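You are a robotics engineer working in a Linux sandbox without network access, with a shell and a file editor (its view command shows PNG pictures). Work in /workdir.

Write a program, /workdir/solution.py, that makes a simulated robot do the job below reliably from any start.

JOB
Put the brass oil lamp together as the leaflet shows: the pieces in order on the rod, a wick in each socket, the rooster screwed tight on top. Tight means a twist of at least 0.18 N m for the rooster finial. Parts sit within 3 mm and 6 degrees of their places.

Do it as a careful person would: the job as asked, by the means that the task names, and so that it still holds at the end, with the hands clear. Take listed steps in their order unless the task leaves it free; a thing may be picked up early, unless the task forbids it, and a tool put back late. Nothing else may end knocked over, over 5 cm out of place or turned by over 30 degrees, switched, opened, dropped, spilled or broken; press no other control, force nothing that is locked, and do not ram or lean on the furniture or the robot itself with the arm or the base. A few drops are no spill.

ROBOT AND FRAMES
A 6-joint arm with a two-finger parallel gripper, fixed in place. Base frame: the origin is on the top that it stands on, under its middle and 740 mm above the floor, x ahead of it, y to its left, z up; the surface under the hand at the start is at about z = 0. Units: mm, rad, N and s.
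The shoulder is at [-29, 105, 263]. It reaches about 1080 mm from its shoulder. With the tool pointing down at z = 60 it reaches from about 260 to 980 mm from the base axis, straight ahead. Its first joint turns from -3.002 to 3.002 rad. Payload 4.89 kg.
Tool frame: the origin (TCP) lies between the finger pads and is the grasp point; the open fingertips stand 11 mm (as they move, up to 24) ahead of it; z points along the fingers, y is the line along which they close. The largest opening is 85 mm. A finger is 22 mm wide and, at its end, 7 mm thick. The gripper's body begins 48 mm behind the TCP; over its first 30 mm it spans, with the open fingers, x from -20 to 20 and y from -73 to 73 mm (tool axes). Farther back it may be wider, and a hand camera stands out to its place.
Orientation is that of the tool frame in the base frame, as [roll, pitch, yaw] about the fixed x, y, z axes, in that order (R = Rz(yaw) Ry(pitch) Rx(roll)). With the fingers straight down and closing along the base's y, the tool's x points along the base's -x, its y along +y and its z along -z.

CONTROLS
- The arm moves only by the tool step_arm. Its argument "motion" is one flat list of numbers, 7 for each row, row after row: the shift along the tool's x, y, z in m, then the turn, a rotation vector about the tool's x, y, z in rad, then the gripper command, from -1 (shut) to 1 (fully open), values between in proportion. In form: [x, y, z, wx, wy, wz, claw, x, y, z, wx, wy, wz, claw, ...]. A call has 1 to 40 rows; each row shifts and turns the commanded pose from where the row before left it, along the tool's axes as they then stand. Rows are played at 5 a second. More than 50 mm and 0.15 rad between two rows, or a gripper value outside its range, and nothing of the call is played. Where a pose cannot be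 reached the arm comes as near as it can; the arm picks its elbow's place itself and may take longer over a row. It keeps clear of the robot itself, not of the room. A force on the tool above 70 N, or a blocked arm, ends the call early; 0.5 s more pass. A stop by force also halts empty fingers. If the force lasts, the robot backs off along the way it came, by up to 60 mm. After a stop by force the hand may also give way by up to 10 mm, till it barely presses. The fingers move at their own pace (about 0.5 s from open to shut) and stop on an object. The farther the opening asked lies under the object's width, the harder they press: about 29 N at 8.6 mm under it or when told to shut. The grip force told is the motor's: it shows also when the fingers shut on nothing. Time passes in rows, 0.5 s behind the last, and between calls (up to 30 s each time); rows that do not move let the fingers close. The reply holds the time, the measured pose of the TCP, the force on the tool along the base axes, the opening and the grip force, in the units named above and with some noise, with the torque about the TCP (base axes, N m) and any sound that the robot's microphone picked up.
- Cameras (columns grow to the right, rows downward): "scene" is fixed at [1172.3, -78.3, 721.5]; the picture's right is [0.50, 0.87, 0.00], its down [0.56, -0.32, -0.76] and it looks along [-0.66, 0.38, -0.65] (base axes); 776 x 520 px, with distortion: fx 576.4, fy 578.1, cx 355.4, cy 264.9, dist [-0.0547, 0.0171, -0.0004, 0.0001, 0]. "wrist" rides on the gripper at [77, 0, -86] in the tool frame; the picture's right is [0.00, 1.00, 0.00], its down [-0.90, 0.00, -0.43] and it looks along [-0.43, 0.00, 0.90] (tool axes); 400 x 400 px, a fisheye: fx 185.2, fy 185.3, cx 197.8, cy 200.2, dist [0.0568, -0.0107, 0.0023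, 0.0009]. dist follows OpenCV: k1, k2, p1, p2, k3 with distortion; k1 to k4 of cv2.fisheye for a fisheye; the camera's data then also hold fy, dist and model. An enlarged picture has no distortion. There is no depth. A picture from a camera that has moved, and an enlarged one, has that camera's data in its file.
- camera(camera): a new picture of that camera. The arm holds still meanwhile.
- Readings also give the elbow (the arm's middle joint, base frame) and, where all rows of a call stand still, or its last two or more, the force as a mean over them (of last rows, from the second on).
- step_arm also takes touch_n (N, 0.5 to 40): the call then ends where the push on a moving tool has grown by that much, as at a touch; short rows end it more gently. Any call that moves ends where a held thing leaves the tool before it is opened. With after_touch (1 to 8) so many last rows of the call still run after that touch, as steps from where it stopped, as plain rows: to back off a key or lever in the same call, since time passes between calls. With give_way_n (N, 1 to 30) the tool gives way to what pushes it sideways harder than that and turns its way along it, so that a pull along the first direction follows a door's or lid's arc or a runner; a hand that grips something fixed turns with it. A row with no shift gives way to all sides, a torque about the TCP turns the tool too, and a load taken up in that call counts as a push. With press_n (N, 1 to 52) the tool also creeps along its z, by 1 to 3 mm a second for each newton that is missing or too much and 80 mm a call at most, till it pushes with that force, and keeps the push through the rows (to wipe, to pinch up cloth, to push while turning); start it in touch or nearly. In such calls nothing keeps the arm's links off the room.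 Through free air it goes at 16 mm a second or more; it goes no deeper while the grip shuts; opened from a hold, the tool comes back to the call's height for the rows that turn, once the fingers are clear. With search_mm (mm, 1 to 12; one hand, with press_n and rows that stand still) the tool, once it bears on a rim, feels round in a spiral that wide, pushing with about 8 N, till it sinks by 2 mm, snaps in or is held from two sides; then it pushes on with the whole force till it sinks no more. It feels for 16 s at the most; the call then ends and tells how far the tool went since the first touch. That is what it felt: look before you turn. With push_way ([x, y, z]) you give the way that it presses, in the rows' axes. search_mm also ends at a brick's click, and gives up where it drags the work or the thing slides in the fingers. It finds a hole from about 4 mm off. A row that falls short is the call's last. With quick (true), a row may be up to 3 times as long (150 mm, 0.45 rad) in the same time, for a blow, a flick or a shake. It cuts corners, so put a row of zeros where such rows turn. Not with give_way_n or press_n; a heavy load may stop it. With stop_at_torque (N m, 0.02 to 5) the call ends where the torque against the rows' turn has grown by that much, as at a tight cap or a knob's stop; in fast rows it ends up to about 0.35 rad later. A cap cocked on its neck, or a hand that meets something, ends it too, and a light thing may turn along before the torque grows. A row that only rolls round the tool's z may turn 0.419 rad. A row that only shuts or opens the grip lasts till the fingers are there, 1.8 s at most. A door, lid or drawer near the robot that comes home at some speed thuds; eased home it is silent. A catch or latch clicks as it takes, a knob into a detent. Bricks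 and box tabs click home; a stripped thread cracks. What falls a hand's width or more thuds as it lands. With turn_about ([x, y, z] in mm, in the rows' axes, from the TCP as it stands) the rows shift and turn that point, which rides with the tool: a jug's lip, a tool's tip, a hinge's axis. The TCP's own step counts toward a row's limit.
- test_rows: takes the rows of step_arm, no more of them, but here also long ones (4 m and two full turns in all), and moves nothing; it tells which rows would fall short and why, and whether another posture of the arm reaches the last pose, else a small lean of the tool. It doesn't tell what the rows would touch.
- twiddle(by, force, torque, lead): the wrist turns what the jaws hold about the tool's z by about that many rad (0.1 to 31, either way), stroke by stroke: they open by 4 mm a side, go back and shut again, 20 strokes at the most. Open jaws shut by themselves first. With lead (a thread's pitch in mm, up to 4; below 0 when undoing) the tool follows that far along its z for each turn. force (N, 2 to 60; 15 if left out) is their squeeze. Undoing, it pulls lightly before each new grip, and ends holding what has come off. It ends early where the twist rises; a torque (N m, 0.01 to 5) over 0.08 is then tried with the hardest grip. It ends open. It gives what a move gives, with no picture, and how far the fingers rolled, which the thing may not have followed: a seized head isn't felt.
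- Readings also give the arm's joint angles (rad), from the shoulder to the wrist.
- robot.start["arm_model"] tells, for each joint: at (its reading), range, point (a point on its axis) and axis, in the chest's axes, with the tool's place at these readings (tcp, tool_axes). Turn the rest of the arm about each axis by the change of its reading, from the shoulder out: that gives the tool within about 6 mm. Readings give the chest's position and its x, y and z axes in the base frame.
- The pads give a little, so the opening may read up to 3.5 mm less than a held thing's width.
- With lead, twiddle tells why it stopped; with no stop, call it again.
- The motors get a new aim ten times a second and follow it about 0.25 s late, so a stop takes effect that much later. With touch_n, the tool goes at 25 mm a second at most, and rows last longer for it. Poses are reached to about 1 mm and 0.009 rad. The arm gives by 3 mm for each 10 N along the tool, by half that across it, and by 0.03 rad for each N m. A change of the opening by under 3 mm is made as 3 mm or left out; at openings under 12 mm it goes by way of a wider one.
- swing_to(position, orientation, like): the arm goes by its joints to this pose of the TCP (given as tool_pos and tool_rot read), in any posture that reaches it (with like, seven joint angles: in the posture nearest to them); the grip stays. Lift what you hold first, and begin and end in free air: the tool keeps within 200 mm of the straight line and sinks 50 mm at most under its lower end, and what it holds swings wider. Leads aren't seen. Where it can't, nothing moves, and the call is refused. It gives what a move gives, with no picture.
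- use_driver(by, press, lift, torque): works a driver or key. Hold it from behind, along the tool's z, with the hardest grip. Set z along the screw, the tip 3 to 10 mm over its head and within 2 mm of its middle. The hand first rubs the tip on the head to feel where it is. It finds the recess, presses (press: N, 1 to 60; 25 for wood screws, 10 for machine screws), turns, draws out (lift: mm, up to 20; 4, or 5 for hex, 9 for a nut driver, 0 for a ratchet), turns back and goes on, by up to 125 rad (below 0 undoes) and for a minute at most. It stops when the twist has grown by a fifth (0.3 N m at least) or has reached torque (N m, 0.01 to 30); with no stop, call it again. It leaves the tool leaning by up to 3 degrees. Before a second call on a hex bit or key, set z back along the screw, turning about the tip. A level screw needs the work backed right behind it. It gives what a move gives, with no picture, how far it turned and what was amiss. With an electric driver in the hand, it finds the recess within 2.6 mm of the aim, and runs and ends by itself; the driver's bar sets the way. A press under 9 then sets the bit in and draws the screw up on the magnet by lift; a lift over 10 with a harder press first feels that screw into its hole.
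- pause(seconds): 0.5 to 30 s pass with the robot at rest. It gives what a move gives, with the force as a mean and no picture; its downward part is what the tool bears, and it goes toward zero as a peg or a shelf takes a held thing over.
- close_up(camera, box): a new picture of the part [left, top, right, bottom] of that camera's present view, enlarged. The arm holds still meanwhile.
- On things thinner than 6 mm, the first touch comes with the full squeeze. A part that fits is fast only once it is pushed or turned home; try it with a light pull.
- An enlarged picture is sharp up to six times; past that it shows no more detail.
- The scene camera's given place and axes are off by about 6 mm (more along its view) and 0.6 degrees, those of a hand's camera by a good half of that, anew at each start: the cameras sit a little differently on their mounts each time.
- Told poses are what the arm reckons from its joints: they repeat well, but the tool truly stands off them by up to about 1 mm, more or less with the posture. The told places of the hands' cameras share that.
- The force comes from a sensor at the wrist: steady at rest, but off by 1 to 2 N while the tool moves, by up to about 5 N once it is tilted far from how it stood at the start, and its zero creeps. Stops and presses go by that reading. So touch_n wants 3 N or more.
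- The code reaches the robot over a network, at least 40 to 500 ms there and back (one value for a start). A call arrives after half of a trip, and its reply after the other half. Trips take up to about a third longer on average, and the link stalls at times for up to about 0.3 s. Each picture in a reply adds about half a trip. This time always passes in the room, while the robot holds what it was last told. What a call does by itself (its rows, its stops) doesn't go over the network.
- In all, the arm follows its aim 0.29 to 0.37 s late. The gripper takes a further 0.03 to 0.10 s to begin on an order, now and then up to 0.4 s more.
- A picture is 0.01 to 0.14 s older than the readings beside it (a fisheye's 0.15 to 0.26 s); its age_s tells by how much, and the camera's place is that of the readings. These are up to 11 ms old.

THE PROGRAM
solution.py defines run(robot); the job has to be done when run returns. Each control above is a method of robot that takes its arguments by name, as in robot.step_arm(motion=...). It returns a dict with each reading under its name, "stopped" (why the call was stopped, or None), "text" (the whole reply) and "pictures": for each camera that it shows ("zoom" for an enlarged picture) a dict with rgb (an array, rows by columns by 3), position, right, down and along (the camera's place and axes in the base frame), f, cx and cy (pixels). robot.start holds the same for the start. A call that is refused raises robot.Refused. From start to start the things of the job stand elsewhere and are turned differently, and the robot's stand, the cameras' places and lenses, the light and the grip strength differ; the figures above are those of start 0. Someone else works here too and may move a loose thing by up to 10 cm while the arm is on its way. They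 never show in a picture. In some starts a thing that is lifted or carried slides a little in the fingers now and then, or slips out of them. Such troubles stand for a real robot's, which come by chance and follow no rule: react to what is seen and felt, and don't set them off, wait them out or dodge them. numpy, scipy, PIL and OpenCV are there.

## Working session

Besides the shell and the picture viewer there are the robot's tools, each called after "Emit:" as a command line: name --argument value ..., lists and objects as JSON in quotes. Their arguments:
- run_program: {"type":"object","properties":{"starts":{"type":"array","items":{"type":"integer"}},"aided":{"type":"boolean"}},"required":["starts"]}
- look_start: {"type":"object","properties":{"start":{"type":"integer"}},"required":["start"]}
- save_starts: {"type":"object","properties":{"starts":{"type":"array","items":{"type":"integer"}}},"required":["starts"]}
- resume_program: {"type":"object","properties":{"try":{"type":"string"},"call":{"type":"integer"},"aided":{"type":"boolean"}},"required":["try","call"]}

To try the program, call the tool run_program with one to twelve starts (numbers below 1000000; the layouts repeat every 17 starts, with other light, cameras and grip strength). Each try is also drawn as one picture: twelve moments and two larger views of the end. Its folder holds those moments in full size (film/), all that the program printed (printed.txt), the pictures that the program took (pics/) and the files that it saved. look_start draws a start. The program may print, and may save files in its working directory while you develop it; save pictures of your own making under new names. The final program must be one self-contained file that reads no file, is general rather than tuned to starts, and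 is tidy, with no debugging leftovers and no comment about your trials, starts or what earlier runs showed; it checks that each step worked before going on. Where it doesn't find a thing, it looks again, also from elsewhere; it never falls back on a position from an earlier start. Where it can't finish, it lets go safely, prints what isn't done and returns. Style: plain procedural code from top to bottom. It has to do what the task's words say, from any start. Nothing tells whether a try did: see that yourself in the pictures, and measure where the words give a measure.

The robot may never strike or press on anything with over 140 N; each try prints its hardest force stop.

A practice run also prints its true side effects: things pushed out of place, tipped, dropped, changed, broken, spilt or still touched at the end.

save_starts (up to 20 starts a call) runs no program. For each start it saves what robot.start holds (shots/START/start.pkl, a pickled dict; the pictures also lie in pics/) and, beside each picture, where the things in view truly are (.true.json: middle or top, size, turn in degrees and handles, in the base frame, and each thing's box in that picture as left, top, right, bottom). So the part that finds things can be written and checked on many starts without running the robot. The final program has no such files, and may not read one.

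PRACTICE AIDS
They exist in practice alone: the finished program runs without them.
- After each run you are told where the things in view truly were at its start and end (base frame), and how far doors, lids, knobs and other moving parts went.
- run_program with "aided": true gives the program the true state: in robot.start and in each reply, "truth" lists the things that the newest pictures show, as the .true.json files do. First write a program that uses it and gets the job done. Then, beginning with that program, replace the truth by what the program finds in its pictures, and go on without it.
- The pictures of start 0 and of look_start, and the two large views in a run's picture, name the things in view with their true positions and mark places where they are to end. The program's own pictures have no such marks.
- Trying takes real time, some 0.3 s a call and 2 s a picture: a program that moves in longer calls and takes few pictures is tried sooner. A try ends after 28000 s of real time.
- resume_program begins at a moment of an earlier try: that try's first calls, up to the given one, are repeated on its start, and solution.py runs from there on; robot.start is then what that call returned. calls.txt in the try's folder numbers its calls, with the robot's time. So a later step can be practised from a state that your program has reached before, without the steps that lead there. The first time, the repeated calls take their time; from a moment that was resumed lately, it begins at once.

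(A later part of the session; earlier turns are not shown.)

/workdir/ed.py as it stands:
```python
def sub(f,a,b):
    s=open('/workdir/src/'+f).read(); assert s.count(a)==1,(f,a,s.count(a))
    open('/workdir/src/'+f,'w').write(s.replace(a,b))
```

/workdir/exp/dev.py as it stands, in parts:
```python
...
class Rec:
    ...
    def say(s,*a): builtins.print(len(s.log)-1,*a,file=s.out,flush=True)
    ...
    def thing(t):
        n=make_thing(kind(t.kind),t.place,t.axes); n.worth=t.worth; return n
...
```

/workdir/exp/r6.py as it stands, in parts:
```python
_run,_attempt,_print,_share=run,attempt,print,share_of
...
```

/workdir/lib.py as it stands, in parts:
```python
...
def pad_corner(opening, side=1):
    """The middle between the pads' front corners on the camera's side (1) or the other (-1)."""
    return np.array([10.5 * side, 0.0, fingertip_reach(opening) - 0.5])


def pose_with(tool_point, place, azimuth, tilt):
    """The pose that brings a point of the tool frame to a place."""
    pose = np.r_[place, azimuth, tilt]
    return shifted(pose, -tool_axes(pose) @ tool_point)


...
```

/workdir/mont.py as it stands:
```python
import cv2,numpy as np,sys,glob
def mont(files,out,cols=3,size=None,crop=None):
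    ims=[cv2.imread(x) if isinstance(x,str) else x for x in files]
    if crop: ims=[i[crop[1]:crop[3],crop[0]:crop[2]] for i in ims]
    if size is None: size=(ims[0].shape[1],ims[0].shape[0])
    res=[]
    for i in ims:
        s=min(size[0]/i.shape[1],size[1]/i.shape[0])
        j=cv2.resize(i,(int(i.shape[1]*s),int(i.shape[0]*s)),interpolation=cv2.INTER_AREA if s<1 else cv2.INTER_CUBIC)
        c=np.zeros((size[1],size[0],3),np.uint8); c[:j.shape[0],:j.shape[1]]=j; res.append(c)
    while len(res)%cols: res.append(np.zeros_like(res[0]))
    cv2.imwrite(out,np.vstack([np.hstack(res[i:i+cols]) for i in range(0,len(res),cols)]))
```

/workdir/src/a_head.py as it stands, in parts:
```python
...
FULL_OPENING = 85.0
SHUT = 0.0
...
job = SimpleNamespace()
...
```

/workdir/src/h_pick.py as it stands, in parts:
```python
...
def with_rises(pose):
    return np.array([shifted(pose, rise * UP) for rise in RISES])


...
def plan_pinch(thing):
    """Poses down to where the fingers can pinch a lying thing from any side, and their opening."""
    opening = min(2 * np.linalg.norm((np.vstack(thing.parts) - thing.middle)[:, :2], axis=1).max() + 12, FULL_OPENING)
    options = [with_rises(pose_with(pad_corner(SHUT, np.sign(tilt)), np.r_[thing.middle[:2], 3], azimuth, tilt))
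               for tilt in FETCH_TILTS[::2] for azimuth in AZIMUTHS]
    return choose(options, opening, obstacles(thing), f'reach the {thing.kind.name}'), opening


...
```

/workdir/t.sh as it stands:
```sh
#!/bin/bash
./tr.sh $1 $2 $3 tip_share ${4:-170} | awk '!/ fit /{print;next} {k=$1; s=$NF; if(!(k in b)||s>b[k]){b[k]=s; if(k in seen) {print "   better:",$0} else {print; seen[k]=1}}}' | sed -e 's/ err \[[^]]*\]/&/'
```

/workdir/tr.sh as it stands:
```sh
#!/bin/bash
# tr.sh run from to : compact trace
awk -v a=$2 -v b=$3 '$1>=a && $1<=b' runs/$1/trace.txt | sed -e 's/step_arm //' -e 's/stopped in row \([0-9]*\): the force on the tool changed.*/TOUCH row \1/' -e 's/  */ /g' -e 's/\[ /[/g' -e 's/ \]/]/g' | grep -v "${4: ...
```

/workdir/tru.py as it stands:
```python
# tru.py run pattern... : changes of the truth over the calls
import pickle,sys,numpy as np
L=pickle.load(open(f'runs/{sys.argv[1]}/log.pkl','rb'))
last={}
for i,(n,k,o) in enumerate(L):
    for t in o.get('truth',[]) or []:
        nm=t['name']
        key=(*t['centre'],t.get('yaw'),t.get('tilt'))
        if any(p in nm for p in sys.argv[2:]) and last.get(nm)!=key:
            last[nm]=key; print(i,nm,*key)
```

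Emit:
resume_program --try "037_start30011" --call 463 --aided true

```text
start 30011: the program ran to its end; ended at 1045 s after 131 calls; force stops 0; side effects: none; picture: runs/038_start30011/film.png
truly, at the start (base frame, mm): oil lamp foot middle [163.0, 554.0, 119.0], turned -33.0 degrees; tall baluster middle [172.0, 385.0, 24.0], turned -82.0 degrees; flat lamp collar middle [314.0, 746.0, 7.0], turned -117.0 degrees; large oil dish middle [-1.0, 363.0, 14.0], turned 39.0 degrees; ball bead middle [241.0, 449.0, 13.0], turned -151.0 degrees; waisted baluster middle [336.0, 662.0, 16.0], turned 35.0 degrees; small oil dish middle [85.0, 887.0, 12.0], turned -44.0 degrees; cone bead middle [368.0, 501.0, 10.0], turned -130.0 degrees; lamp wick middle [266.0, 511.0, 18.0], turned 160.0 degrees; lamp wick middle [118.0, 658.0, 18.0], turned 61.0 degrees; lamp wick middle [-11.0, 532.0, 18.0], turned -79.0 degrees; lamp wick middle [53.0, 650.0, 18.0], turned 156.0 degrees; lamp wick middle [320.0, 905.0, 18.0], turned -165.0 degrees; rooster finial middle [538.0, 724.0, 10.0], turned -79.0 degrees
truly, at the end (base frame, mm): oil lamp foot middle [163.0, 553.0, 119.0], turned -33.0 degrees; tall baluster middle [163.0, 553.0, 64.0], turned -33.0 degrees; large oil dish middle [160.0, 548.0, 115.0], turned -28.0 degrees; ball bead middle [163.0, 553.0, 141.0], turned -148.0 degrees; waisted baluster middle [163.0, 553.0, 170.0], turned 32.0 degrees; small oil dish middle [166.0, 550.0, 198.0], turned 45.0 degrees; cone bead middle [163.0, 553.0, 219.0], turned -115.0 degrees; lamp wick middle [157.0, 595.0, 123.0], turned -95.0 degrees; lamp wick middle [202.0, 572.0, 123.0], turned -22.0 degrees; lamp wick middle [120.0, 560.0, 123.0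], turned 172.0 degrees; lamp wick middle [143.0, 514.0, 123.0], turned -103.0 degrees; lamp wick middle [193.0, 522.0, 123.0], turned -102.0 degrees; rooster finial middle [161.0, 553.0, 268.0], turned -21.0 degrees; wick rack middle [198.0, 792.0, 7.0], turned 45.0 degrees
Trouble: the hand has no room to take the rooster.
Trouble: the rooster has shifted between the fingers.
Trouble: the rooster has slipped out of the fingers.
True
```

```bash
cd /workdir && ./t.sh 038_start30011 1 62 | grep -v "^ *better\|settle<\|rec scene lamp" | cut -c1-150; python3 tru.py 038_start30011 rooster | cut -c1-140 | head -30
```

```text
1 travel<inspect t 783.9 n 4 [544.7 723.8 149.3] err [0.8 0.3 0.4] F [-1. 0.9 1.3] T [-0.18 -0.01 -0.13] w 42.1 
2 rec wrist rooster [591.1 781.3 12.7] 0.71
3 recover<attempt t 788.1 n 9 [544.2 723.5 209.1] err [0.3 0. 0.2] F [-1.2 0.6 0.3] T [-0.12 -0.09 -0.12] w 42.1 
4 travel<park t 793.7 n 24 [691.7 106.3 399.6] err [0.6 -0.1 -0.4] F [-0.4 -0.1 -0.1] T [-0.05 -0.04 0.01] w 42.1 
7 rec scene rooster [588.3 783.2 12.7] 0.56
8 travel<inspect t 802.3 n 27 [591. 788. 148.5] err [-0.2 -0.1 0.7] F [-0.4 0.3 0.4] T [-0.05 -0.01 0.] w 85.0 
9 rec wrist rooster [592.6 780.8 12.7] 0.7
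10 travel<go_down_to t 804.5 n 3 [595.3 786.1 148.6] err [-0.2 0.3 0.8] F [-0.8 -0.2 0.4] T [0.01 -0.13 -0.01] w 85.0 
11 go_down_to<drag_aside t 809.1 n 5 [596.6 786. 63.6] err [1.1 0.2 0.8] F [-0.4 0.1 0.9] T [-0.08 -0.05 0.] w 85.0 
16 grip<drag_aside t 817.2 n 2 [600.9 785.6 41.6] err [6.1 0.1 15.1] F [2.4 -1.1 15.1] T [-0.05 0.15 -0.05] w 19.1 
17 drag_aside<pick_up t 822.0 n 14 [510.4 779.4 42.1] err [4.9 3.2 15.] F [5.4 1.7 23.4] T [0.06 0. -0.01] w 16.6 
18 grip<let_go t 824.5 n 2 [510.3 779.3 42.1] err [-0.1 -0.1 0.] F [-0.3 -0.2 0.8] T [0.05 -0.01 0.01] w 31.3 
19 let_go<drag_aside t 826.4 n 6 [501.2 769.2 71.] err [-4.3 -1.6 -15.] F [-0.6 -0.1 0.2] T [-0.06 -0.05 0.01] w 31.3 
20 travel<inspect t 830.3 n 15 [510.3 770.4 147.5] err [-0. -0.6 -0.] F [-0.1 0.1 -0.3] T [-0.01 -0.02 0.] w 42.5 
21 rec wrist rooster [505.4 783.2 12.7] 0.74
22 travel<go_down_to t 837.0 n 27 [496.7 787.5 149.6] err [-0.2 -0. 0.7] F [-0.9 0.4 0.1] T [-0.11 -0.07 -0.07] w 42.5 
23 go_down_to<grasp t 841.5 n 5 [496.6 787.4 64.3] err [-0.3 -0.1 0.4] F [-1. 0.8 0.1] T [-0.08 -0.03 -0.05] w 42.1 
28 fit check_place<grasp rooster [516.76 776.68 14.77] d [-2.28 2.08 -0.52] turn [-0. -0. -0.5] share 0.48
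29 grasp<pick_up t 849.7 n 3 [494.7 789.4 29.] err [-0.3 -0.3 0.3] F [-0.4 1. -0.1] T [-0.14 -0.03 -0.14] w 42.1 
30 grip<grasp t 851.0 n 2 [494.7 789.5 29.2] err [-0.3 -0.2 0.5] F [-0.8 1.1 -0.] T [-0.11 -0.05 -0.1] w 25.6 
31 grasp<pick_up t 852.9 n 5 [495.2 789.2 50.8] err [0.2 -0.5 0.1] F [-0.6 1. -1.9] T [-0.17 -0.12 -0.13] w 25.6 
32 fit check_held<grasp rooster [516.75 775.78 36.72] d [-0.27 -0.64 0.5] turn [0. 0. 0.] share 0.37
33 travel<put_down t 858.2 n 20 [457.4 633.5 95.5] err [0.3 0.2 0.5] F [-0.8 -1. -2.2] T [0.11 -0.06 -0.1] w 25.6 
34 put_down<pick_up t 859.5 n 3 [457. 633.4 60.1] err [-0.1 0.1 0.1] F [-0.7 -0.8 -3.2] T [0.14 0.01 -0.11] w 25.6 
35 fit check_held<put_down rooster [439.1 639.84 36.23] d [-0.98 0.07 0.33] turn [0. 0. 0.] share 0.36
36 put_down<pick_up t 862.1 n 5 [458.3 632.8 37.2] err [0.2 -0.4 0.5] F [-0.7 -0.8 -2.2] T [0.08 -0.07 -0.07] w 25.6 
37 put_down<pick_up t 865.0 n 19 [458.3 633.1 24.8] err [0.2 -0.1 12.1] F [-0.7 -1.4 -0.8] T [0.14 -0.05 -0.14] w 25.6 TOUCH row 11
38 grip<let_go t 866.4 n 2 [458.2 633.1 24.8] err [0.1 -0.1 0.] F [-0.7 -1.1 -1.1] T [0.14 -0.02 -0.11] w 38.2 
39 let_go<put_down t 868.4 n 6 [493.7 620.3 48.9] err [-0.1 -0.2 -0.1] F [-1. -1.2 -1.5] T [0.11 0.01 -0.07] w 38.2 
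40 travel<inspect t 873.2 n 20 [440.2 639. 167.6] err [0.3 -0.1 -0.3] F [-0.3 0.1 -0.2] T [0.03 -0.02 0.] w 25.9 
41 rec wrist rooster [440.2 638.6 16.3] 0.71
42 travel<go_down_to t 875.0 n 3 [440.5 637.9 167.6] err [0.5 -0.2 0.1] F [-0.4 0. -0.3] T [-0.04 -0.08 0.03] w 25.9 
43 go_down_to<grasp t 879.5 n 5 [440.1 638.2 82.3] err [0.1 0.1 -0.2] F [-0.3 0.4 0.1] T [-0.04 -0.06 0.01] w 25.9 
48 fit check_place<grasp rooster [440.47 639.07 0.02] d [0.48 0.99 0.02] turn [0. 0. 0.1] share 0.75
49 grasp<pick_up t 887.4 n 3 [440.9 638.9 47.1] err [0.2 -0.5 -0.1] F [-0.2 -0.1 0.2] T [0.02 -0.03 0.02] w 25.9 
50 grip<grasp t 888.8 n 2 [441. 638.8 47.2] err [0.3 -0.6 -0.] F [-0.2 -0.1 0.5] T [-0.02 -0.06 0.01] w 10.1 
51 grasp<pick_up t 890.6 n 5 [440.3 639.6 68.9] err [-0.4 0.2 -0.3] F [-0.2 0.3 -1.6] T [-0.06 -0.04 0.] w 10.1 
52 fit check_held<grasp rooster [439.82 639.41 21.85] d [-0.27 0.11 0.] turn [0. 0. 0.] share 0.61
53 travel<start_rooster t 897.7 n 29 [161.9 552.1 328.1] err [-0.4 0.3 0.] F [-0.6 0.2 -1.2] T [-0.06 -0.04 0.01] w 10.1 
54 fit check_held<start_rooster rooster [163.28 552.04 280.47] d [0.2 0.23 -0.18] turn [0. 0. 0.] share 0.35
55 recover<attempt t 899.5 n 3 [161.9 552. 328.1] err [-0.4 0.2 0.] F [-0.1 0.2 -0.8] T [-0.03 -0.03 0.01] w 10.1 
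56 travel<put_down t 906.2 n 29 [199. 359.6 128.7] err [-0.4 0.9 -0.8] F [-0.3 0.4 -1.5] T [-0.12 -0.12 0.01] w 10.1 
57 put_down<recover t 907.5 n 3 [198.9 359.2 93.4] err [-0.5 0.5 -1.1] F [-0.1 0.5 -1.6] T [-0.03 -0.07 0.02] w 10.1 
58 fit check_held<put_down rooster [198.9 360.12 34.25] d [0. 0.14 0.07] turn [0. 0. 0.] share 0.81
59 put_down<recover t 910.0 n 5 [198.3 359.1 70.5] err [-1.1 0.5 -0.9] F [0.1 0.1 -1.3] T [0.01 0. 0.01] w 10.1 
60 put_down<recover t 912.6 n 18 [198.8 359.3 59.8] err [-0.6 0.7 12.4] F [0.3 0.6 -0.2] T [-0.01 -0.03 0.01] w 10.1 TOUCH row 9
61 grip<let_go t 914.0 n 2 [198.8 359.3 59.7] err [-0.6 0.7 -0.1] F [0. 0. -0.] T [-0.02 0.01 0.02] w 22.3 
62 let_go<put_down t 916.0 n 6 [198.4 358.7 104.4] err [-0.6 0.9 -0.4] F [-0.4 0.1 -0.2] T [-0.05 -0.04 0.01] w 22.3 
0 rooster finial 581.0 792.0 10.0 45.0 99
16 rooster finial 581.0 795.0 10.0 58.0 99
17 rooster finial 490.0 790.0 10.0 59.0 97
18 rooster finial 490.0 791.0 10.0 60.0 99
30 rooster finial 490.0 790.0 10.0 61.0 99
31 rooster finial 490.0 790.0 31.0 61.0 99
33 rooster finial 439.0 638.0 103.0 68.0 2
34 rooster finial 438.0 638.0 68.0 68.0 2
36 rooster finial 440.0 637.0 45.0 68.0 2
37 rooster finial 440.0 638.0 32.0 68.0 1
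38 rooster finial 440.0 638.0 32.0 68.0 0
50 rooster finial 441.0 638.0 32.0 68.0 0
51 rooster finial 440.0 638.0 54.0 68.0 0
53 rooster finial 163.0 553.0 306.0 -140.0 1
56 rooster finial 199.0 359.0 102.0 60.0 2
57 rooster finial 198.0 359.0 66.0 60.0 2
59 rooster finial 198.0 359.0 43.0 60.0 2
60 rooster finial 198.0 359.0 32.0 60.0 2
61 rooster finial 199.0 360.0 32.0 60.0 0
72 rooster finial 199.0 359.0 32.0 60.0 0
73 rooster finial 199.0 360.0 54.0 60.0 0
75 rooster finial 234.0 317.0 10.0 26.0 98
76 rooster finial 234.0 316.0 10.0 26.0 99
92 rooster finial 233.0 316.0 10.0 24.0 99
93 rooster finial 233.0 316.0 31.0 24.0 100
95 rooster finial 278.0 361.0 103.0 -28.0 3
96 rooster finial 278.0 361.0 68.0 -28.0 3
98 rooster finial 278.0 361.0 45.0 -28.0 3
99 rooster finial 278.0 362.0 32.0 -28.0 3
100 rooster finial 280.0 361.0 32.0 -28.0 0
```

```bash
cd /workdir && python3 - <<'E'
from ed import sub
sub('h_pick.py', """    options = [with_rises(pose_with(pad_corner(SHUT, np.sign(tilt)), np.r_[thing.middle[:2], 3], azimuth, tilt))
""", """    corner = np.r_[thing.middle[:2], 3]
    options = [with_rises(pose_with(pad_corner(opening - 25, np.sign(tilt)), corner, azimuth, tilt))
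""")
E
cat > exp/drop.py <<'E'
# practice only: let go of pieces on the way, to exercise the recovery
_send=send; DROPS={}; RNG=None; DROP_P={'wick':0.25}; DROP_ALL=0.7
def send(poses,stops):
    global RNG
    if RNG is None: RNG=np.random.default_rng(int(job.wrist['rgb'].astype(int).sum())+SEED)
    f=sys._getframe(2)
    if job.held and f.f_code.co_name=='travel' and len(poses)>9 and job.place[2]<110:
        name=job.held.kind.name; key=(name,job.dev_step)
        if key not in DROPS:
            DROPS[key]=RNG.random()<DROP_P.get(name,DROP_ALL)
            if DROPS[key]:
                k=int(RNG.integers(1,min(len(poses)-4,14))); r=job.robot; orig=r.step_arm
                def hack(motion,**kw):
                    m=list(motion); m[7*k+6]=m[7*k+13]=m[7*k+20]=float(2*(job.held_width+9)/FULL_OPENING-1)
                    orig(motion=m,**kw); return orig(motion=2*([0.0]*6+[-1.0]))
                r.step_arm=hack; r.say('FORCED DROP',name,poses[k+1].round())
                try: return _send(poses[:k+3],stops)
                finally: del r.step_arm
    return _send(poses,stops)
_att2=attempt
def attempt(step,*a):
    job.dev_step=(step.__name__,*[str(getattr(x,'name',x)) for x in a])
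    if step.__name__=='run_rooster_down': raise SystemExit
    return _att2(step,*a)
_run2=run
def print(*a,**k):
    s=' '.join(map(str,a)); job.robot.say('PRINT',s)
    if 'slipped' not in s: _print(len(job.robot.log)-1,s[:75].replace('Trouble: ',''))
def run(robot):
    try: _run2(robot)
    except SystemExit: _print('DONE; drops',sum(DROPS.values()))
SEED=1
E
./build.sh exp/dev.py exp/r6.py exp/drop.py; rm -rf runs/00[4-9]_* runs/01[0-9]_*/pics
```

```text
1965 solution.py
```

Emit:
run_program --starts '[3009,3010,3011,3012,3013,3014,3015,3016,3017,3018,3019,3020]' --aided true

```text
start 3009: the program ran to its end; ended at 779 s after 472 calls; force stops 0; side effects: lamp ball was dropped, not set down; lamp dish was dropped, not set down; lamp vase was dropped, not set down; picture: runs/039_start3009/film.png
truly, at the start (base frame, mm): oil lamp foot middle [500.0, 315.0, 119.0], turned 0.0 degrees; tall baluster middle [328.0, 290.0, 24.0], turned -16.0 degrees; flat lamp collar middle [457.0, 438.0, 7.0], turned 156.0 degrees; large oil dish middle [243.0, 412.0, 14.0], turned 85.0 degrees; ball bead middle [330.0, 58.0, 13.0], turned -45.0 degrees; waisted baluster middle [319.0, 147.0, 16.0], turned 93.0 degrees; small oil dish middle [856.0, 321.0, 12.0], turned -18.0 degrees; cone bead middle [215.0, 234.0, 10.0], turned 146.0 degrees; lamp wick middle [618.0, 202.0, 18.0], turned 31.0 degrees; lamp wick middle [721.0, 227.0, 18.0], turned 145.0 degrees; lamp wick middle [520.0, 166.0, 18.0], turned -19.0 degrees; lamp wick middle [547.0, 201.0, 18.0], turned 159.0 degrees; lamp wick middle [654.0, 311.0, 18.0], turned -144.0 degrees; rooster finial middle [561.0, 569.0, 10.0], turned 91.0 degrees
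truly, at the end (base frame, mm): oil lamp foot middle [500.0, 315.0, 119.0], turned 0.0 degrees; tall baluster middle [500.0, 315.0, 64.0], turned -28.0 degrees; large oil dish middle [503.0, 311.0, 115.0], turned 31.0 degrees; ball bead middle [129.0, 137.0, 13.0], turned -110.0 degrees; waisted baluster middle [319.0, 147.0, 16.0], turned 93.0 degrees; small oil dish middle [856.0, 321.0, 12.0], turned -18.0 degrees; cone bead middle [215.0, 234.0, 10.0], turned 146.0 degrees; lamp wick middle [542.0, 325.0, 123.0], turned -154.0 degrees; lamp wick middle [472.0, 283.0, 123.0], turned 174.0 degrees; lamp wick middle [504.0, 359.0, 123.0], turned 1.0 degrees; lamp wick middle [523.0, 278.0, 123.0], turned 179.0 degrees; lamp wick middle [460.0, 332.0, 123.0], turned 74.0 degrees; rooster finial middle [561.0, 569.0, 10.0], turned 91.0 degrees
416 the hand has no room to take the ball bead.
425 the hand has no room to take the ball bead.
434 the hand has no room to take the ball bead.
443 the hand has no room to take the ball bead.
452 the hand has no room to take the ball bead.
461 the hand has no room to take the ball bead.
470 the hand has no room to take the ball bead.
472 Not done: put the ball bead on the rod; put the waisted baluster on the rod

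start 3010: the program ran to its end; ended at 1208 s after 694 calls; force stops 0; side effects: none; picture: runs/039_start3010/film.png
truly, at the start (base frame, mm): oil lamp foot middle [572.0, -283.0, 119.0], turned -47.0 degrees; tall baluster middle [406.0, -141.0, 24.0], turned 37.0 degrees; flat lamp collar middle [609.0, -532.0, 7.0], turned -107.0 degrees; large oil dish middle [427.0, 67.0, 14.0], turned -51.0 degrees; ball bead middle [476.0, -98.0, 13.0], turned -118.0 degrees; waisted baluster middle [760.0, -501.0, 16.0], turned 15.0 degrees; small oil dish middle [838.0, -434.0, 12.0], turned -51.0 degrees; cone bead middle [339.0, -56.0, 10.0], turned 103.0 degrees; lamp wick middle [730.0, -437.0, 18.0], turned 126.0 degrees; lamp wick middle [644.0, -166.0, 18.0], turned 22.0 degrees; lamp wick middle [772.0, -320.0, 18.0], turned 160.0 degrees; lamp wick middle [652.0, -340.0, 18.0], turned 55.0 degrees; lamp wick middle [506.0, -443.0, 18.0], turned -73.0 degrees; rooster finial middle [388.0, -359.0, 10.0], turned -62.0 degrees
truly, at the end (base frame, mm): oil lamp foot middle [572.0, -283.0, 119.0], turned -47.0 degrees; tall baluster middle [572.0, -283.0, 64.0], turned -52.0 degrees; large oil dish middle [570.0, -278.0, 115.0], turned -155.0 degrees; ball bead middle [572.0, -283.0, 141.0], turned 171.0 degrees; waisted baluster middle [572.0, -283.0, 170.0], turned 126.0 degrees; small oil dish middle [568.0, -284.0, 198.0], turned -83.0 degrees; cone bead middle [571.0, -283.0, 219.0], turned 28.0 degrees; lamp wick middle [564.0, -325.0, 123.0], turned -19.0 degrees; lamp wick middle [554.0, -244.0, 123.0], turned 34.0 degrees; lamp wick middle [530.0, -288.0, 123.0], turned -55.0 degrees; lamp wick middle [610.0, -304.0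, 123.0], turned 54.0 degrees; lamp wick middle [604.0, -254.0, 123.0], turned 146.0 degrees; rooster finial middle [571.0, -284.0, 268.0], turned 52.0 degrees; wick rack middle [792.0, -269.0, 7.0], turned -45.0 degrees
DONE; drops 6

start 3011: the program ran to its end; ended at 1290 s after 764 calls; force stops 0; side effects: lamp dish was dropped, not set down; lamp waist was dropped, not set down; lamp collar was dropped, not set down; lamp bowl was dropped, not set down; picture: runs/039_start3011/film.png
truly, at the start (base frame, mm): oil lamp foot middle [460.0, 349.0, 119.0], turned -17.0 degrees; tall baluster middle [563.0, 102.0, 24.0], turned 107.0 degrees; flat lamp collar middle [615.0, 553.0, 7.0], turned 21.0 degrees; large oil dish middle [247.0, 332.0, 14.0], turned 6.0 degrees; ball bead middle [363.0, 79.0, 13.0], turned -50.0 degrees; waisted baluster middle [686.0, 538.0, 16.0], turned 175.0 degrees; small oil dish middle [920.0, 457.0, 12.0], turned 152.0 degrees; cone bead middle [375.0, 150.0, 10.0], turned -72.0 degrees; lamp wick middle [532.0, 514.0, 18.0], turned 144.0 degrees; lamp wick middle [510.0, 156.0, 18.0], turned -160.0 degrees; lamp wick middle [748.0, 318.0, 18.0], turned 165.0 degrees; lamp wick middle [655.0, 482.0, 18.0], turned 31.0 degrees; lamp wick middle [613.0, 107.0, 18.0], turned -63.0 degrees; rooster finial middle [498.0, 215.0, 10.0], turned 74.0 degrees; lamp leaflet middle [255.0, 598.0, 133.0], turned 2.0 degrees
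truly, at the end (base frame, mm): oil lamp foot middle [459.0, 346.0, 119.0], turned -17.0 degrees; tall baluster middle [459.0, 345.0, 64.0], turned 138.0 degrees; large oil dish middle [463.0, 342.0, 115.0], turned 45.0 degrees; ball bead middle [460.0, 346.0, 141.0], turned -122.0 degrees; waisted baluster middle [459.0, 346.0, 170.0], turned 168.0 degrees; small oil dish middle [462.0, 343.0, 198.0], turned 46.0 degrees; cone bead middle [459.0, 346.0, 219.0], turned -83.0 degrees; lamp wick middle [490.0, 316.0, 123.0], turned 160.0 degrees; lamp wick middle [497.0, 365.0, 123.0], turned 21.0 degrees; lamp wick middle [417.0, 352.0, 123.0], turned 135.0 degrees; lamp wick middle [453.0, 388.0, 123.0], turned 119.0 degrees; lamp wick middle [440.0, 307.0, 123.0], turned -12.0 degrees; rooster finial middle [460.0, 345.0, 268.0], turned 120.0 degrees; lamp leaflet middle [255.0, 598.0, 133.0], turned 2.0 degrees; wick rack middle [750.0, 420.0, 7.0], turned 0.0 degrees
DONE; drops 8

start 3012: the program ran to its end; ended at 1812 s after 1001 calls; force stops 0; side effects: lamp dish was dropped, not set down; lamp vase was dropped, not set down; lamp ball was dropped, not set down; lamp bowl was dropped, not set down; picture: runs/039_start3012/film.png
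truly, at the start (base frame, mm): oil lamp foot middle [420.0, 108.0, 119.0], turned 176.0 degrees; tall baluster middle [353.0, 425.0, 24.0], turned 13.0 degrees; flat lamp collar middle [461.0, 266.0, 7.0], turned 23.0 degrees; large oil dish middle [218.0, 385.0, 14.0], turned 5.0 degrees; ball bead middle [260.0, 199.0, 13.0], turned 67.0 degrees; waisted baluster middle [584.0, 271.0, 16.0], turned -149.0 degrees; small oil dish middle [638.0, 167.0, 12.0], turned 175.0 degrees; cone bead middle [187.0, 215.0, 10.0], turned 4.0 degrees; lamp wick middle [673.0, 346.0, 18.0], turned 22.0 degrees; lamp wick middle [451.0, 445.0, 18.0], turned 0.0 degrees; lamp wick middle [838.0, 259.0, 18.0], turned -2.0 degrees; lamp wick middle [613.0, 366.0, 18.0], turned -176.0 degrees; lamp wick middle [761.0, 600.0, 18.0], turned 160.0 degrees; rooster finial middle [378.0, 281.0, 10.0], turned 71.0 degrees; wick rack middle [650.0, 420.0, 7.0], turned 0.0 degrees
truly, at the end (base frame, mm): oil lamp foot middle [420.0, 107.0, 119.0], turned 176.0 degrees; tall baluster middle [420.0, 107.0, 64.0], turned 22.0 degrees; large oil dish middle [425.0, 107.0, 115.0], turned 89.0 degrees; ball bead middle [420.0, 106.0, 141.0], turned -156.0 degrees; waisted baluster middle [420.0, 107.0, 170.0], turned -20.0 degrees; small oil dish middle [421.0, 110.0, 198.0], turned 161.0 degrees; cone bead middle [420.0, 107.0, 219.0], turned -157.0 degrees; lamp wick middle [386.0, 133.0, 123.0], turned -44.0 degrees; lamp wick middle [462.0, 106.0, 123.0], turned 142.0 degrees; lamp wick middle [434.0, 148.0, 123.0], turned -130.0 degrees; lamp wick middle [432.0, 66.0, 123.0], turned -124.0 degrees; lamp wick middle [385.0, 83.0, 123.0], turned 180.0 degrees; rooster finial middle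 [420.0, 105.0, 268.0], turned 90.0 degrees
451 the hand has no room to take the wick.
472 the hand has no room to take the wick.
519 the wick is not between the open fingers.
DONE; drops 7

start 3013: the program ran to its end; ended at 1606 s after 833 calls; force stops 0; side effects: none; picture: runs/039_start3013/film.png
truly, at the start (base frame, mm): oil lamp foot middle [612.0, -185.0, 119.0], turned -41.0 degrees; tall baluster middle [500.0, -358.0, 24.0], turned 35.0 degrees; flat lamp collar middle [708.0, -588.0, 7.0], turned 106.0 degrees; large oil dish middle [359.0, 39.0, 14.0], turned 82.0 degrees; ball bead middle [428.0, -161.0, 13.0], turned -89.0 degrees; waisted baluster middle [875.0, -226.0, 16.0], turned 50.0 degrees; small oil dish middle [868.0, -517.0, 12.0], turned 59.0 degrees; cone bead middle [578.0, -65.0, 10.0], turned 39.0 degrees; lamp wick middle [769.0, -488.0, 18.0], turned 79.0 degrees; lamp wick middle [873.0, -408.0, 18.0], turned 175.0 degrees; lamp wick middle [641.0, -66.0, 18.0], turned -43.0 degrees; lamp wick middle [731.0, -476.0, 18.0], turned 41.0 degrees; lamp wick middle [685.0, -298.0, 18.0], turned 155.0 degrees; rooster finial middle [896.0, -127.0, 10.0], turned -41.0 degrees; lamp leaflet middle [556.0, 191.0, 133.0], turned -52.0 degrees
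truly, at the end (base frame, mm): oil lamp foot middle [612.0, -185.0, 119.0], turned -41.0 degrees; tall baluster middle [612.0, -185.0, 64.0], turned 48.0 degrees; large oil dish middle [608.0, -189.0, 115.0], turned -45.0 degrees; ball bead middle [612.0, -185.0, 141.0], turned -57.0 degrees; waisted baluster middle [612.0, -186.0, 170.0], turned -8.0 degrees; small oil dish middle [612.0, -182.0, 198.0], turned 170.0 degrees; cone bead middle [612.0, -186.0, 219.0], turned 62.0 degrees; lamp wick middle [631.0, -225.0, 123.0], turned -135.0 degrees; lamp wick middle [574.0, -166.0, 123.0], turned 168.0 degrees; lamp wick middle [655.0, -180.0, 123.0], turned -154.0 degrees; lamp wick middle [619.0, -143.0, 123.0], turned -38.0 degrees; lamp wick middle [582.0, -216.0, 123.0], turned -153.0 degrees; rooster finial middle [611.0, -187.0, 268.0], turned 63.0 degrees; wick rack middle [793.0, -268.0, 7.0], turned -45.0 degrees; lamp leaflet middle [556.0, 191.0, 133.0], turned -52.0 degrees
508 the hand camera does not find the small dish.
551 the hand camera does not find the small dish.
594 the hand camera does not find the small dish.
637 the hand camera does not find the small dish.
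781 the rooster does not sit in the fingers as it should.
DONE; drops 5

start 3014: the program ran to its end; ended at 943 s after 491 calls; force stops 0; side effects: none; picture: runs/039_start3014/film.png
truly, at the start (base frame, mm): oil lamp foot middle [258.0, -525.0, 119.0], turned -74.0 degrees; tall baluster middle [231.0, -394.0, 24.0], turned -108.0 degrees; flat lamp collar middle [108.0, -677.0, 7.0], turned -4.0 degrees; large oil dish middle [368.0, -166.0, 14.0], turned 116.0 degrees; ball bead middle [143.0, -299.0, 13.0], turned 17.0 degrees; waisted baluster middle [496.0, -536.0, 16.0], turned -57.0 degrees; small oil dish middle [195.0, -797.0, 12.0], turned 158.0 degrees; cone bead middle [133.0, -361.0, 10.0], turned 154.0 degrees; lamp wick middle [594.0, -708.0, 18.0], turned -71.0 degrees; lamp wick middle [484.0, -700.0, 18.0], turned -23.0 degrees; lamp wick middle [292.0, -691.0, 18.0], turned -166.0 degrees; lamp wick middle [493.0, -818.0, 18.0], turned 10.0 degrees; lamp wick middle [389.0, -899.0, 18.0], turned 164.0 degrees; rooster finial middle [45.0, -577.0, 10.0], turned 2.0 degrees; lamp leaflet middle [588.0, -190.0, 133.0], turned -90.0 degrees
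truly, at the end (base frame, mm): oil lamp foot middle [258.0, -525.0, 119.0], turned -74.0 degrees; tall baluster middle [258.0, -525.0, 64.0], turned -68.0 degrees; large oil dish middle [257.0, -530.0, 115.0], turned -19.0 degrees; ball bead middle [143.0, -299.0, 13.0], turned 17.0 degrees; waisted baluster middle [496.0, -536.0, 16.0], turned -57.0 degrees; small oil dish middle [193.0, -785.0, 12.0], turned 156.0 degrees; cone bead middle [133.0, -361.0, 10.0], turned 154.0 degrees; lamp wick middle [438.0, -729.0, 31.0], turned -112.0 degrees; lamp wick middle [294.0, -501.0, 123.0], turned -178.0 degrees; lamp wick middle [247.0, -484.0, 123.0], turned 81.0 degrees; lamp wick middle [215.0, -524.0, 123.0], turned 18.0 degrees; lamp wick middle [244.0, -565.0, 123.0], turned 82.0 degrees; rooster finial middle [45.0, -577.0, 10.0], turned 2.0 degrees; lamp leaflet middle [588.0, -190.0, 133.0], turned -90.0 degrees
415 the wick does not sit in the fingers as it should.
425 the hand has no room to reach the wick.
442 the wick is not between the open fingers.
459 the wick is not between the open fingers.
469 the hand has no room to reach the wick.
479 the hand has no room to reach the wick.
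489 the hand has no room to reach the wick.
491 Not done: stand a wick in socket 5; put the ball bead on the rod; put the w

start 3015: the program ran to its end; ended at 1405 s after 742 calls; force stops 0; side effects: lamp dish was dropped, not set down; lamp bowl was dropped, not set down; lamp collar was dropped, not set down; picture: runs/039_start3015/film.png
truly, at the start (base frame, mm): oil lamp foot middle [163.0, 554.0, 119.0], turned -33.0 degrees; tall baluster middle [172.0, 385.0, 24.0], turned -82.0 degrees; flat lamp collar middle [314.0, 746.0, 7.0], turned -117.0 degrees; large oil dish middle [-1.0, 363.0, 14.0], turned 39.0 degrees; ball bead middle [241.0, 449.0, 13.0], turned -151.0 degrees; waisted baluster middle [336.0, 662.0, 16.0], turned 35.0 degrees; small oil dish middle [85.0, 887.0, 12.0], turned -44.0 degrees; cone bead middle [368.0, 501.0, 10.0], turned -130.0 degrees; lamp wick middle [266.0, 511.0, 18.0], turned 160.0 degrees; lamp wick middle [118.0, 658.0, 18.0], turned 61.0 degrees; lamp wick middle [-11.0, 532.0, 18.0], turned -79.0 degrees; lamp wick middle [53.0, 650.0, 18.0], turned 156.0 degrees; lamp wick middle [320.0, 905.0, 18.0], turned -165.0 degrees; rooster finial middle [538.0, 724.0, 10.0], turned -79.0 degrees
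truly, at the end (base frame, mm): oil lamp foot middle [162.0, 552.0, 119.0], turned -33.0 degrees; tall baluster middle [162.0, 552.0, 64.0], turned -32.0 degrees; large oil dish middle [158.0, 549.0, 115.0], turned -55.0 degrees; ball bead middle [162.0, 552.0, 141.0], turned 159.0 degrees; waisted baluster middle [162.0, 552.0, 170.0], turned 43.0 degrees; small oil dish middle [163.0, 548.0, 198.0], turned 17.0 degrees; cone bead middle [162.0, 552.0, 219.0], turned -111.0 degrees; lamp wick middle [205.0, 551.0, 123.0], turned -151.0 degrees; lamp wick middle [177.0, 592.0, 123.0], turned 51.0 degrees; lamp wick middle [127.0, 527.0, 123.0], turned -175.0 degrees; lamp wick middle [174.0, 511.0, 123.0], turned -3.0 degrees; lamp wick middle [128.0, 579.0, 123.0], turned 84.0 degrees; rooster finial middle [161.0, 553.0, 268.0], turned -20.0 degrees; wick rack middle [196.0, 795.0, 7.0], turned 43.0 degrees
DONE; drops 5

start 3016: the program ran to its end; ended at 1562 s after 789 calls; force stops 0; side effects: lamp waist was dropped, not set down; lamp collar was dropped, not set down; picture: runs/039_start3016/film.png
truly, at the start (base frame, mm): oil lamp foot middle [568.0, 282.0, 119.0], turned 165.0 degrees; tall baluster middle [668.0, 74.0, 24.0], turned -153.0 degrees; flat lamp collar middle [449.0, 105.0, 7.0], turned -67.0 degrees; large oil dish middle [238.0, 269.0, 14.0], turned 152.0 degrees; ball bead middle [388.0, -5.0, 13.0], turned 141.0 degrees; waisted baluster middle [791.0, 203.0, 16.0], turned -72.0 degrees; small oil dish middle [932.0, 346.0, 12.0], turned -123.0 degrees; cone bead middle [450.0, 307.0, 10.0], turned -97.0 degrees; lamp wick middle [671.0, 128.0, 18.0], turned 155.0 degrees; lamp wick middle [916.0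, 258.0, 18.0], turned -4.0 degrees; lamp wick middle [520.0, 89.0, 18.0], turned 173.0 degrees; lamp wick middle [701.0, 155.0, 18.0], turned -89.0 degrees; lamp wick middle [823.0, 142.0, 18.0], turned 88.0 degrees; rooster finial middle [560.0, 473.0, 10.0], turned -138.0 degrees; lamp leaflet middle [274.0, 525.0, 133.0], turned 3.0 degrees; wick rack middle [750.0, 370.0, 7.0], turned 0.0 degrees
truly, at the end (base frame, mm): oil lamp foot middle [593.0, 256.0, 119.0], turned 165.0 degrees; tall baluster middle [593.0, 256.0, 64.0], turned 157.0 degrees; large oil dish middle [593.0, 262.0, 115.0], turned -176.0 degrees; ball bead middle [593.0, 256.0, 141.0], turned 90.0 degrees; waisted baluster middle [594.0, 256.0, 170.0], turned 7.0 degrees; small oil dish middle [932.0, 346.0, 12.0], turned -123.0 degrees; cone bead middle [450.0, 307.0, 10.0], turned -97.0 degrees; lamp wick middle [589.0, 289.0, 123.0], turned 136.0 degrees; lamp wick middle [621.0, 224.0, 123.0], turned 26.0 degrees; lamp wick middle [633.0, 272.0, 123.0], turned 14.0 degrees; lamp wick middle [570.0, 220.0, 123.0], turned -140.0 degrees; lamp wick middle [552.0, 267.0, 123.0], turned 136.0 degrees; rooster finial middle [560.0, 473.0, 10.0], turned -138.0 degrees
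164 the fingers closed to 0 mm on the large dish.
336 the wick does not sit in the fingers as it should.
612 the hand has no room to take the wick.
656 the hand has no room to reach the wick.
671 the hand has no room to take the wick.
710 the hand has no room to reach the wick.
737 the hand has no room to reach the wick.
750 the hand has no room to take the wick.
772 the hand has no room to take the wick.
787 the hand has no room to reach the wick.
789 Not done: see to the wick in socket 2; see to the wick in socket 3; see to

start 3017: the program ran to its end; ended at 823 s after 398 calls; force stops 0; side effects: none; picture: runs/039_start3017/film.png
truly, at the start (base frame, mm): oil lamp foot middle [295.0, -544.0, 119.0], turned -168.0 degrees; tall baluster middle [23.0, -329.0, 24.0], turned 29.0 degrees; flat lamp collar middle [82.0, -739.0, 7.0], turned -110.0 degrees; large oil dish middle [243.0, -202.0, 14.0], turned 156.0 degrees; ball bead middle [50.0, -628.0, 13.0], turned -53.0 degrees; waisted baluster middle [98.0, -560.0, 16.0], turned -146.0 degrees; small oil dish middle [242.0, -925.0, 12.0], turned -102.0 degrees; cone bead middle [240.0, -365.0, 10.0], turned -98.0 degrees; lamp wick middle [167.0, -583.0, 18.0], turned 63.0 degrees; lamp wick middle [143.0, -405.0, 18.0], turned -176.0 degrees; lamp wick middle [244.0, -734.0, 18.0], turned -49.0 degrees; lamp wick middle [213.0, -679.0, 18.0], turned -145.0 degrees; lamp wick middle [257.0, -689.0, 18.0], turned -155.0 degrees; rooster finial middle [456.0, -715.0, 10.0], turned 22.0 degrees
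truly, at the end (base frame, mm): oil lamp foot middle [295.0, -544.0, 119.0], turned -168.0 degrees; tall baluster middle [-86.0, -734.0, 24.0], turned -108.0 degrees; flat lamp collar middle [82.0, -739.0, 7.0], turned -110.0 degrees; large oil dish middle [243.0, -202.0, 14.0], turned 156.0 degrees; ball bead middle [50.0, -628.0, 13.0], turned -53.0 degrees; waisted baluster middle [98.0, -560.0, 16.0], turned -146.0 degrees; small oil dish middle [242.0, -925.0, 12.0], turned -102.0 degrees; cone bead middle [240.0, -365.0, 10.0], turned -98.0 degrees; lamp wick middle [167.0, -583.0, 18.0], turned 63.0 degrees; lamp wick middle [143.0, -405.0, 18.0], turned -176.0 degrees; lamp wick middle [244.0, -734.0, 18.0], turned -49.0 degrees; lamp wick middle [213.0, -679.0, 18.0], turned -145.0 degrees; lamp wick middle [257.0, -689.0, 18.0], turned -155.0 degrees; rooster finial middle [456.0, -715.0, 10.0], turned 22.0 degrees
91 the hand has no room to take the tall baluster.
164 the tall baluster does not stay upright.
237 the tall baluster does not stay upright.
310 the tall baluster does not stay upright.
349 there is no free way for the arm.
350 there is no free way for the arm.
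396 the tall baluster is not between the open fingers.
398 Not done: put the tall baluster on the rod; put the flat collar on the rod;

start 3018: the program ran to its end; ended at 617 s after 409 calls; force stops 0; side effects: none; picture: runs/039_start3018/film.png
truly, at the start (base frame, mm): oil lamp foot middle [522.0, 368.0, 119.0], turned -168.0 degrees; tall baluster middle [460.0, 176.0, 24.0], turned 72.0 degrees; flat lamp collar middle [693.0, 322.0, 7.0], turned -56.0 degrees; large oil dish middle [256.0, 279.0, 14.0], turned 69.0 degrees; ball bead middle [293.0, 431.0, 13.0], turned 2.0 degrees; waisted baluster middle [701.0, -11.0, 16.0], turned 108.0 degrees; small oil dish middle [831.0, 290.0, 12.0], turned -116.0 degrees; cone bead middle [418.0, 94.0, 10.0], turned 27.0 degrees; lamp wick middle [605.0, 185.0, 18.0], turned 83.0 degrees; lamp wick middle [639.0, 448.0, 18.0], turned -160.0 degrees; lamp wick middle [550.0, 240.0, 18.0], turned -105.0 degrees; lamp wick middle [630.0, 501.0, 18.0], turned 123.0 degrees; lamp wick middle [781.0, 474.0, 18.0], turned 145.0 degrees; rooster finial middle [615.0, 98.0, 10.0], turned 60.0 degrees
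truly, at the end (base frame, mm): oil lamp foot middle [522.0, 368.0, 119.0], turned -168.0 degrees; tall baluster middle [522.0, 368.0, 64.0], turned 28.0 degrees; large oil dish middle [520.0, 363.0, 115.0], turned -20.0 degrees; ball bead middle [293.0, 431.0, 13.0], turned 2.0 degrees; waisted baluster middle [701.0, -11.0, 16.0], turned 108.0 degrees; small oil dish middle [831.0, 290.0, 12.0], turned -116.0 degrees; cone bead middle [418.0, 94.0, 10.0], turned 27.0 degrees; lamp wick middle [508.0, 328.0, 123.0], turned 73.0 degrees; lamp wick middle [562.0, 435.0, 6.0], turned 92.0 degrees; lamp wick middle [510.0, 409.0, 123.0], turned 79.0 degrees; lamp wick middle [558.0, 392.0, 123.0], turned -174.0 degrees; lamp wick middle [480.0, 369.0, 123.0], turned 54.0 degrees; rooster finial middle [615.0, 98.0, 10.0], turned 60.0 degrees
307 the hand has no room to reach the wick.
344 the hand has no room to reach the wick.
353 the hand has no room to reach the wick.
362 the hand has no room to reach the wick.
371 the hand has no room to reach the wick.
380 the hand has no room to reach the wick.
389 the hand has no room to reach the wick.
398 the hand has no room to reach the wick.
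407 the hand has no room to reach the wick.
409 Not done: stand a wick in socket 5; put the ball bead on the rod; put the w

start 3019: the program ran to its end; ended at 160 s after 86 calls; force stops 0; side effects: none; picture: runs/039_start3019/film.png
truly, at the start (base frame, mm): oil lamp foot middle [801.0, -205.0, 119.0], turned -68.0 degrees; tall baluster middle [816.0, 64.0, 24.0], turned 178.0 degrees; flat lamp collar middle [1068.0, -28.0, 7.0], turned 75.0 degrees; large oil dish middle [555.0, -91.0, 14.0], turned -21.0 degrees; ball bead middle [626.0, 45.0, 13.0], turned 62.0 degrees; waisted baluster middle [973.0, -166.0, 16.0], turned 107.0 degrees; small oil dish middle [1076.0, -191.0, 12.0], turned 58.0 degrees; cone bead middle [792.0, -72.0, 10.0], turned -112.0 degrees; lamp wick middle [853.0, -45.0, 18.0], turned 161.0 degrees; lamp wick middle [767.0, 26.0, 18.0], turned -120.0 degrees; lamp wick middle [811.0, -16.0, 18.0], turned -15.0 degrees; lamp wick middle [908.0, 54.0, 18.0], turned 23.0 degrees; lamp wick middle [933.0, 20.0, 18.0], turned -110.0 degrees; rooster finial middle [895.0, 216.0, 10.0], turned 94.0 degrees; lamp leaflet middle [567.0, 253.0, 133.0], turned -3.0 degrees
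truly, at the end (base frame, mm): oil lamp foot middle [773.0, -179.0, 119.0], turned -67.0 degrees; tall baluster middle [652.0, 10.0, 17.0], turned 3.0 degrees; flat lamp collar middle [1068.0, -28.0, 7.0], turned 75.0 degrees; large oil dish middle [555.0, -91.0, 14.0], turned -21.0 degrees; ball bead middle [626.0, 45.0, 13.0], turned 62.0 degrees; waisted baluster middle [973.0, -166.0, 16.0], turned 107.0 degrees; small oil dish middle [1076.0, -191.0, 12.0], turned 58.0 degrees; cone bead middle [792.0, -72.0, 10.0], turned -112.0 degrees; lamp wick middle [853.0, -45.0, 18.0], turned 161.0 degrees; lamp wick middle [767.0, 26.0, 18.0], turned -120.0 degrees; lamp wick middle [834.0, -6.0, 6.0], turned -68.0 degrees; lamp wick middle [908.0, 54.0, 18.0], turned 23.0 degrees; lamp wick middle [933.0, 20.0, 18.0], turned -110.0 degrees; rooster finial middle [895.0, 216.0, 10.0], turned 94.0 degrees; lamp leaflet middle [567.0, 253.0, 133.0], turned -3.0 degrees
66 the hand has no room to drag it.
69 the hand has no room to drag it.
72 the hand has no room to drag it.
75 the hand has no room to drag it.
78 the hand has no room to drag it.
81 the hand has no room to drag it.
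84 the hand has no room to drag it.
86 Not done: put the tall baluster on the rod; put the flat collar on the rod;

start 3020: the program ran to its end; ended at 1615 s after 721 calls; force stops 0; side effects: lamp ball was dropped, not set down; lamp bowl was dropped, not set down; lamp cone was dropped, not set down; lamp vase was dropped, not set down; picture: runs/039_start3020/film.png
truly, at the start (base frame, mm): oil lamp foot middle [344.0, 181.0, 119.0], turned -172.0 degrees; tall baluster middle [415.0, 335.0, 24.0], turned 116.0 degrees; flat lamp collar middle [796.0, 126.0, 7.0], turned -65.0 degrees; large oil dish middle [170.0, 370.0, 14.0], turned -54.0 degrees; ball bead middle [311.0, 383.0, 13.0], turned -46.0 degrees; waisted baluster middle [727.0, 542.0, 16.0], turned 147.0 degrees; small oil dish middle [858.0, 308.0, 12.0], turned 92.0 degrees; cone bead middle [569.0, 303.0, 10.0], turned -71.0 degrees; lamp wick middle [706.0, 368.0, 18.0], turned 10.0 degrees; lamp wick middle [726.0, 478.0, 18.0], turned 101.0 degrees; lamp wick middle [639.0, 67.0, 18.0], turned -82.0 degrees; lamp wick middle [681.0, 276.0, 18.0], turned -151.0 degrees; lamp wick middle [605.0, 256.0, 18.0], turned 175.0 degrees; rooster finial middle [483.0, 141.0, 10.0], turned 75.0 degrees; lamp leaflet middle [213.0, 595.0, 133.0], turned 0.0 degrees
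truly, at the end (base frame, mm): oil lamp foot middle [372.0, 149.0, 119.0], turned -171.0 degrees; tall baluster middle [372.0, 149.0, 64.0], turned -13.0 degrees; large oil dish middle [368.0, 145.0, 115.0], turned -47.0 degrees; ball bead middle [372.0, 149.0, 141.0], turned 168.0 degrees; waisted baluster middle [372.0, 149.0, 170.0], turned -154.0 degrees; small oil dish middle [369.0, 150.0, 198.0], turned -119.0 degrees; cone bead middle [372.0, 149.0, 219.0], turned 132.0 degrees; lamp wick middle [414.0, 154.0, 123.0], turned -63.0 degrees; lamp wick middle [341.0, 119.0, 123.0], turned 89.0 degrees; lamp wick middle [335.0, 169.0, 123.0], turned -120.0 degrees; lamp wick middle [380.0, 191.0, 123.0], turned 90.0 degrees; lamp wick middle [390.0, 110.0, 123.0], turned -5.0 degrees; rooster finial middle [372.0, 151.0, 268.0], turned -83.0 degrees
404 no ball bead is to be seen.
DONE; drops 5
```

```bash
cd /workdir
python3 - <<'E'
from mont import *
import glob
fs=[sorted(glob.glob(f'runs/039_start{s}/film/*.png'))[-1] for s in (3009,3014,3016,3017,3018,3019)]
print(cv2.imread(fs[0]).shape)
mont(fs,'v/a.png',3,(520,348))
E
```

```text
(400, 640, 3)
```

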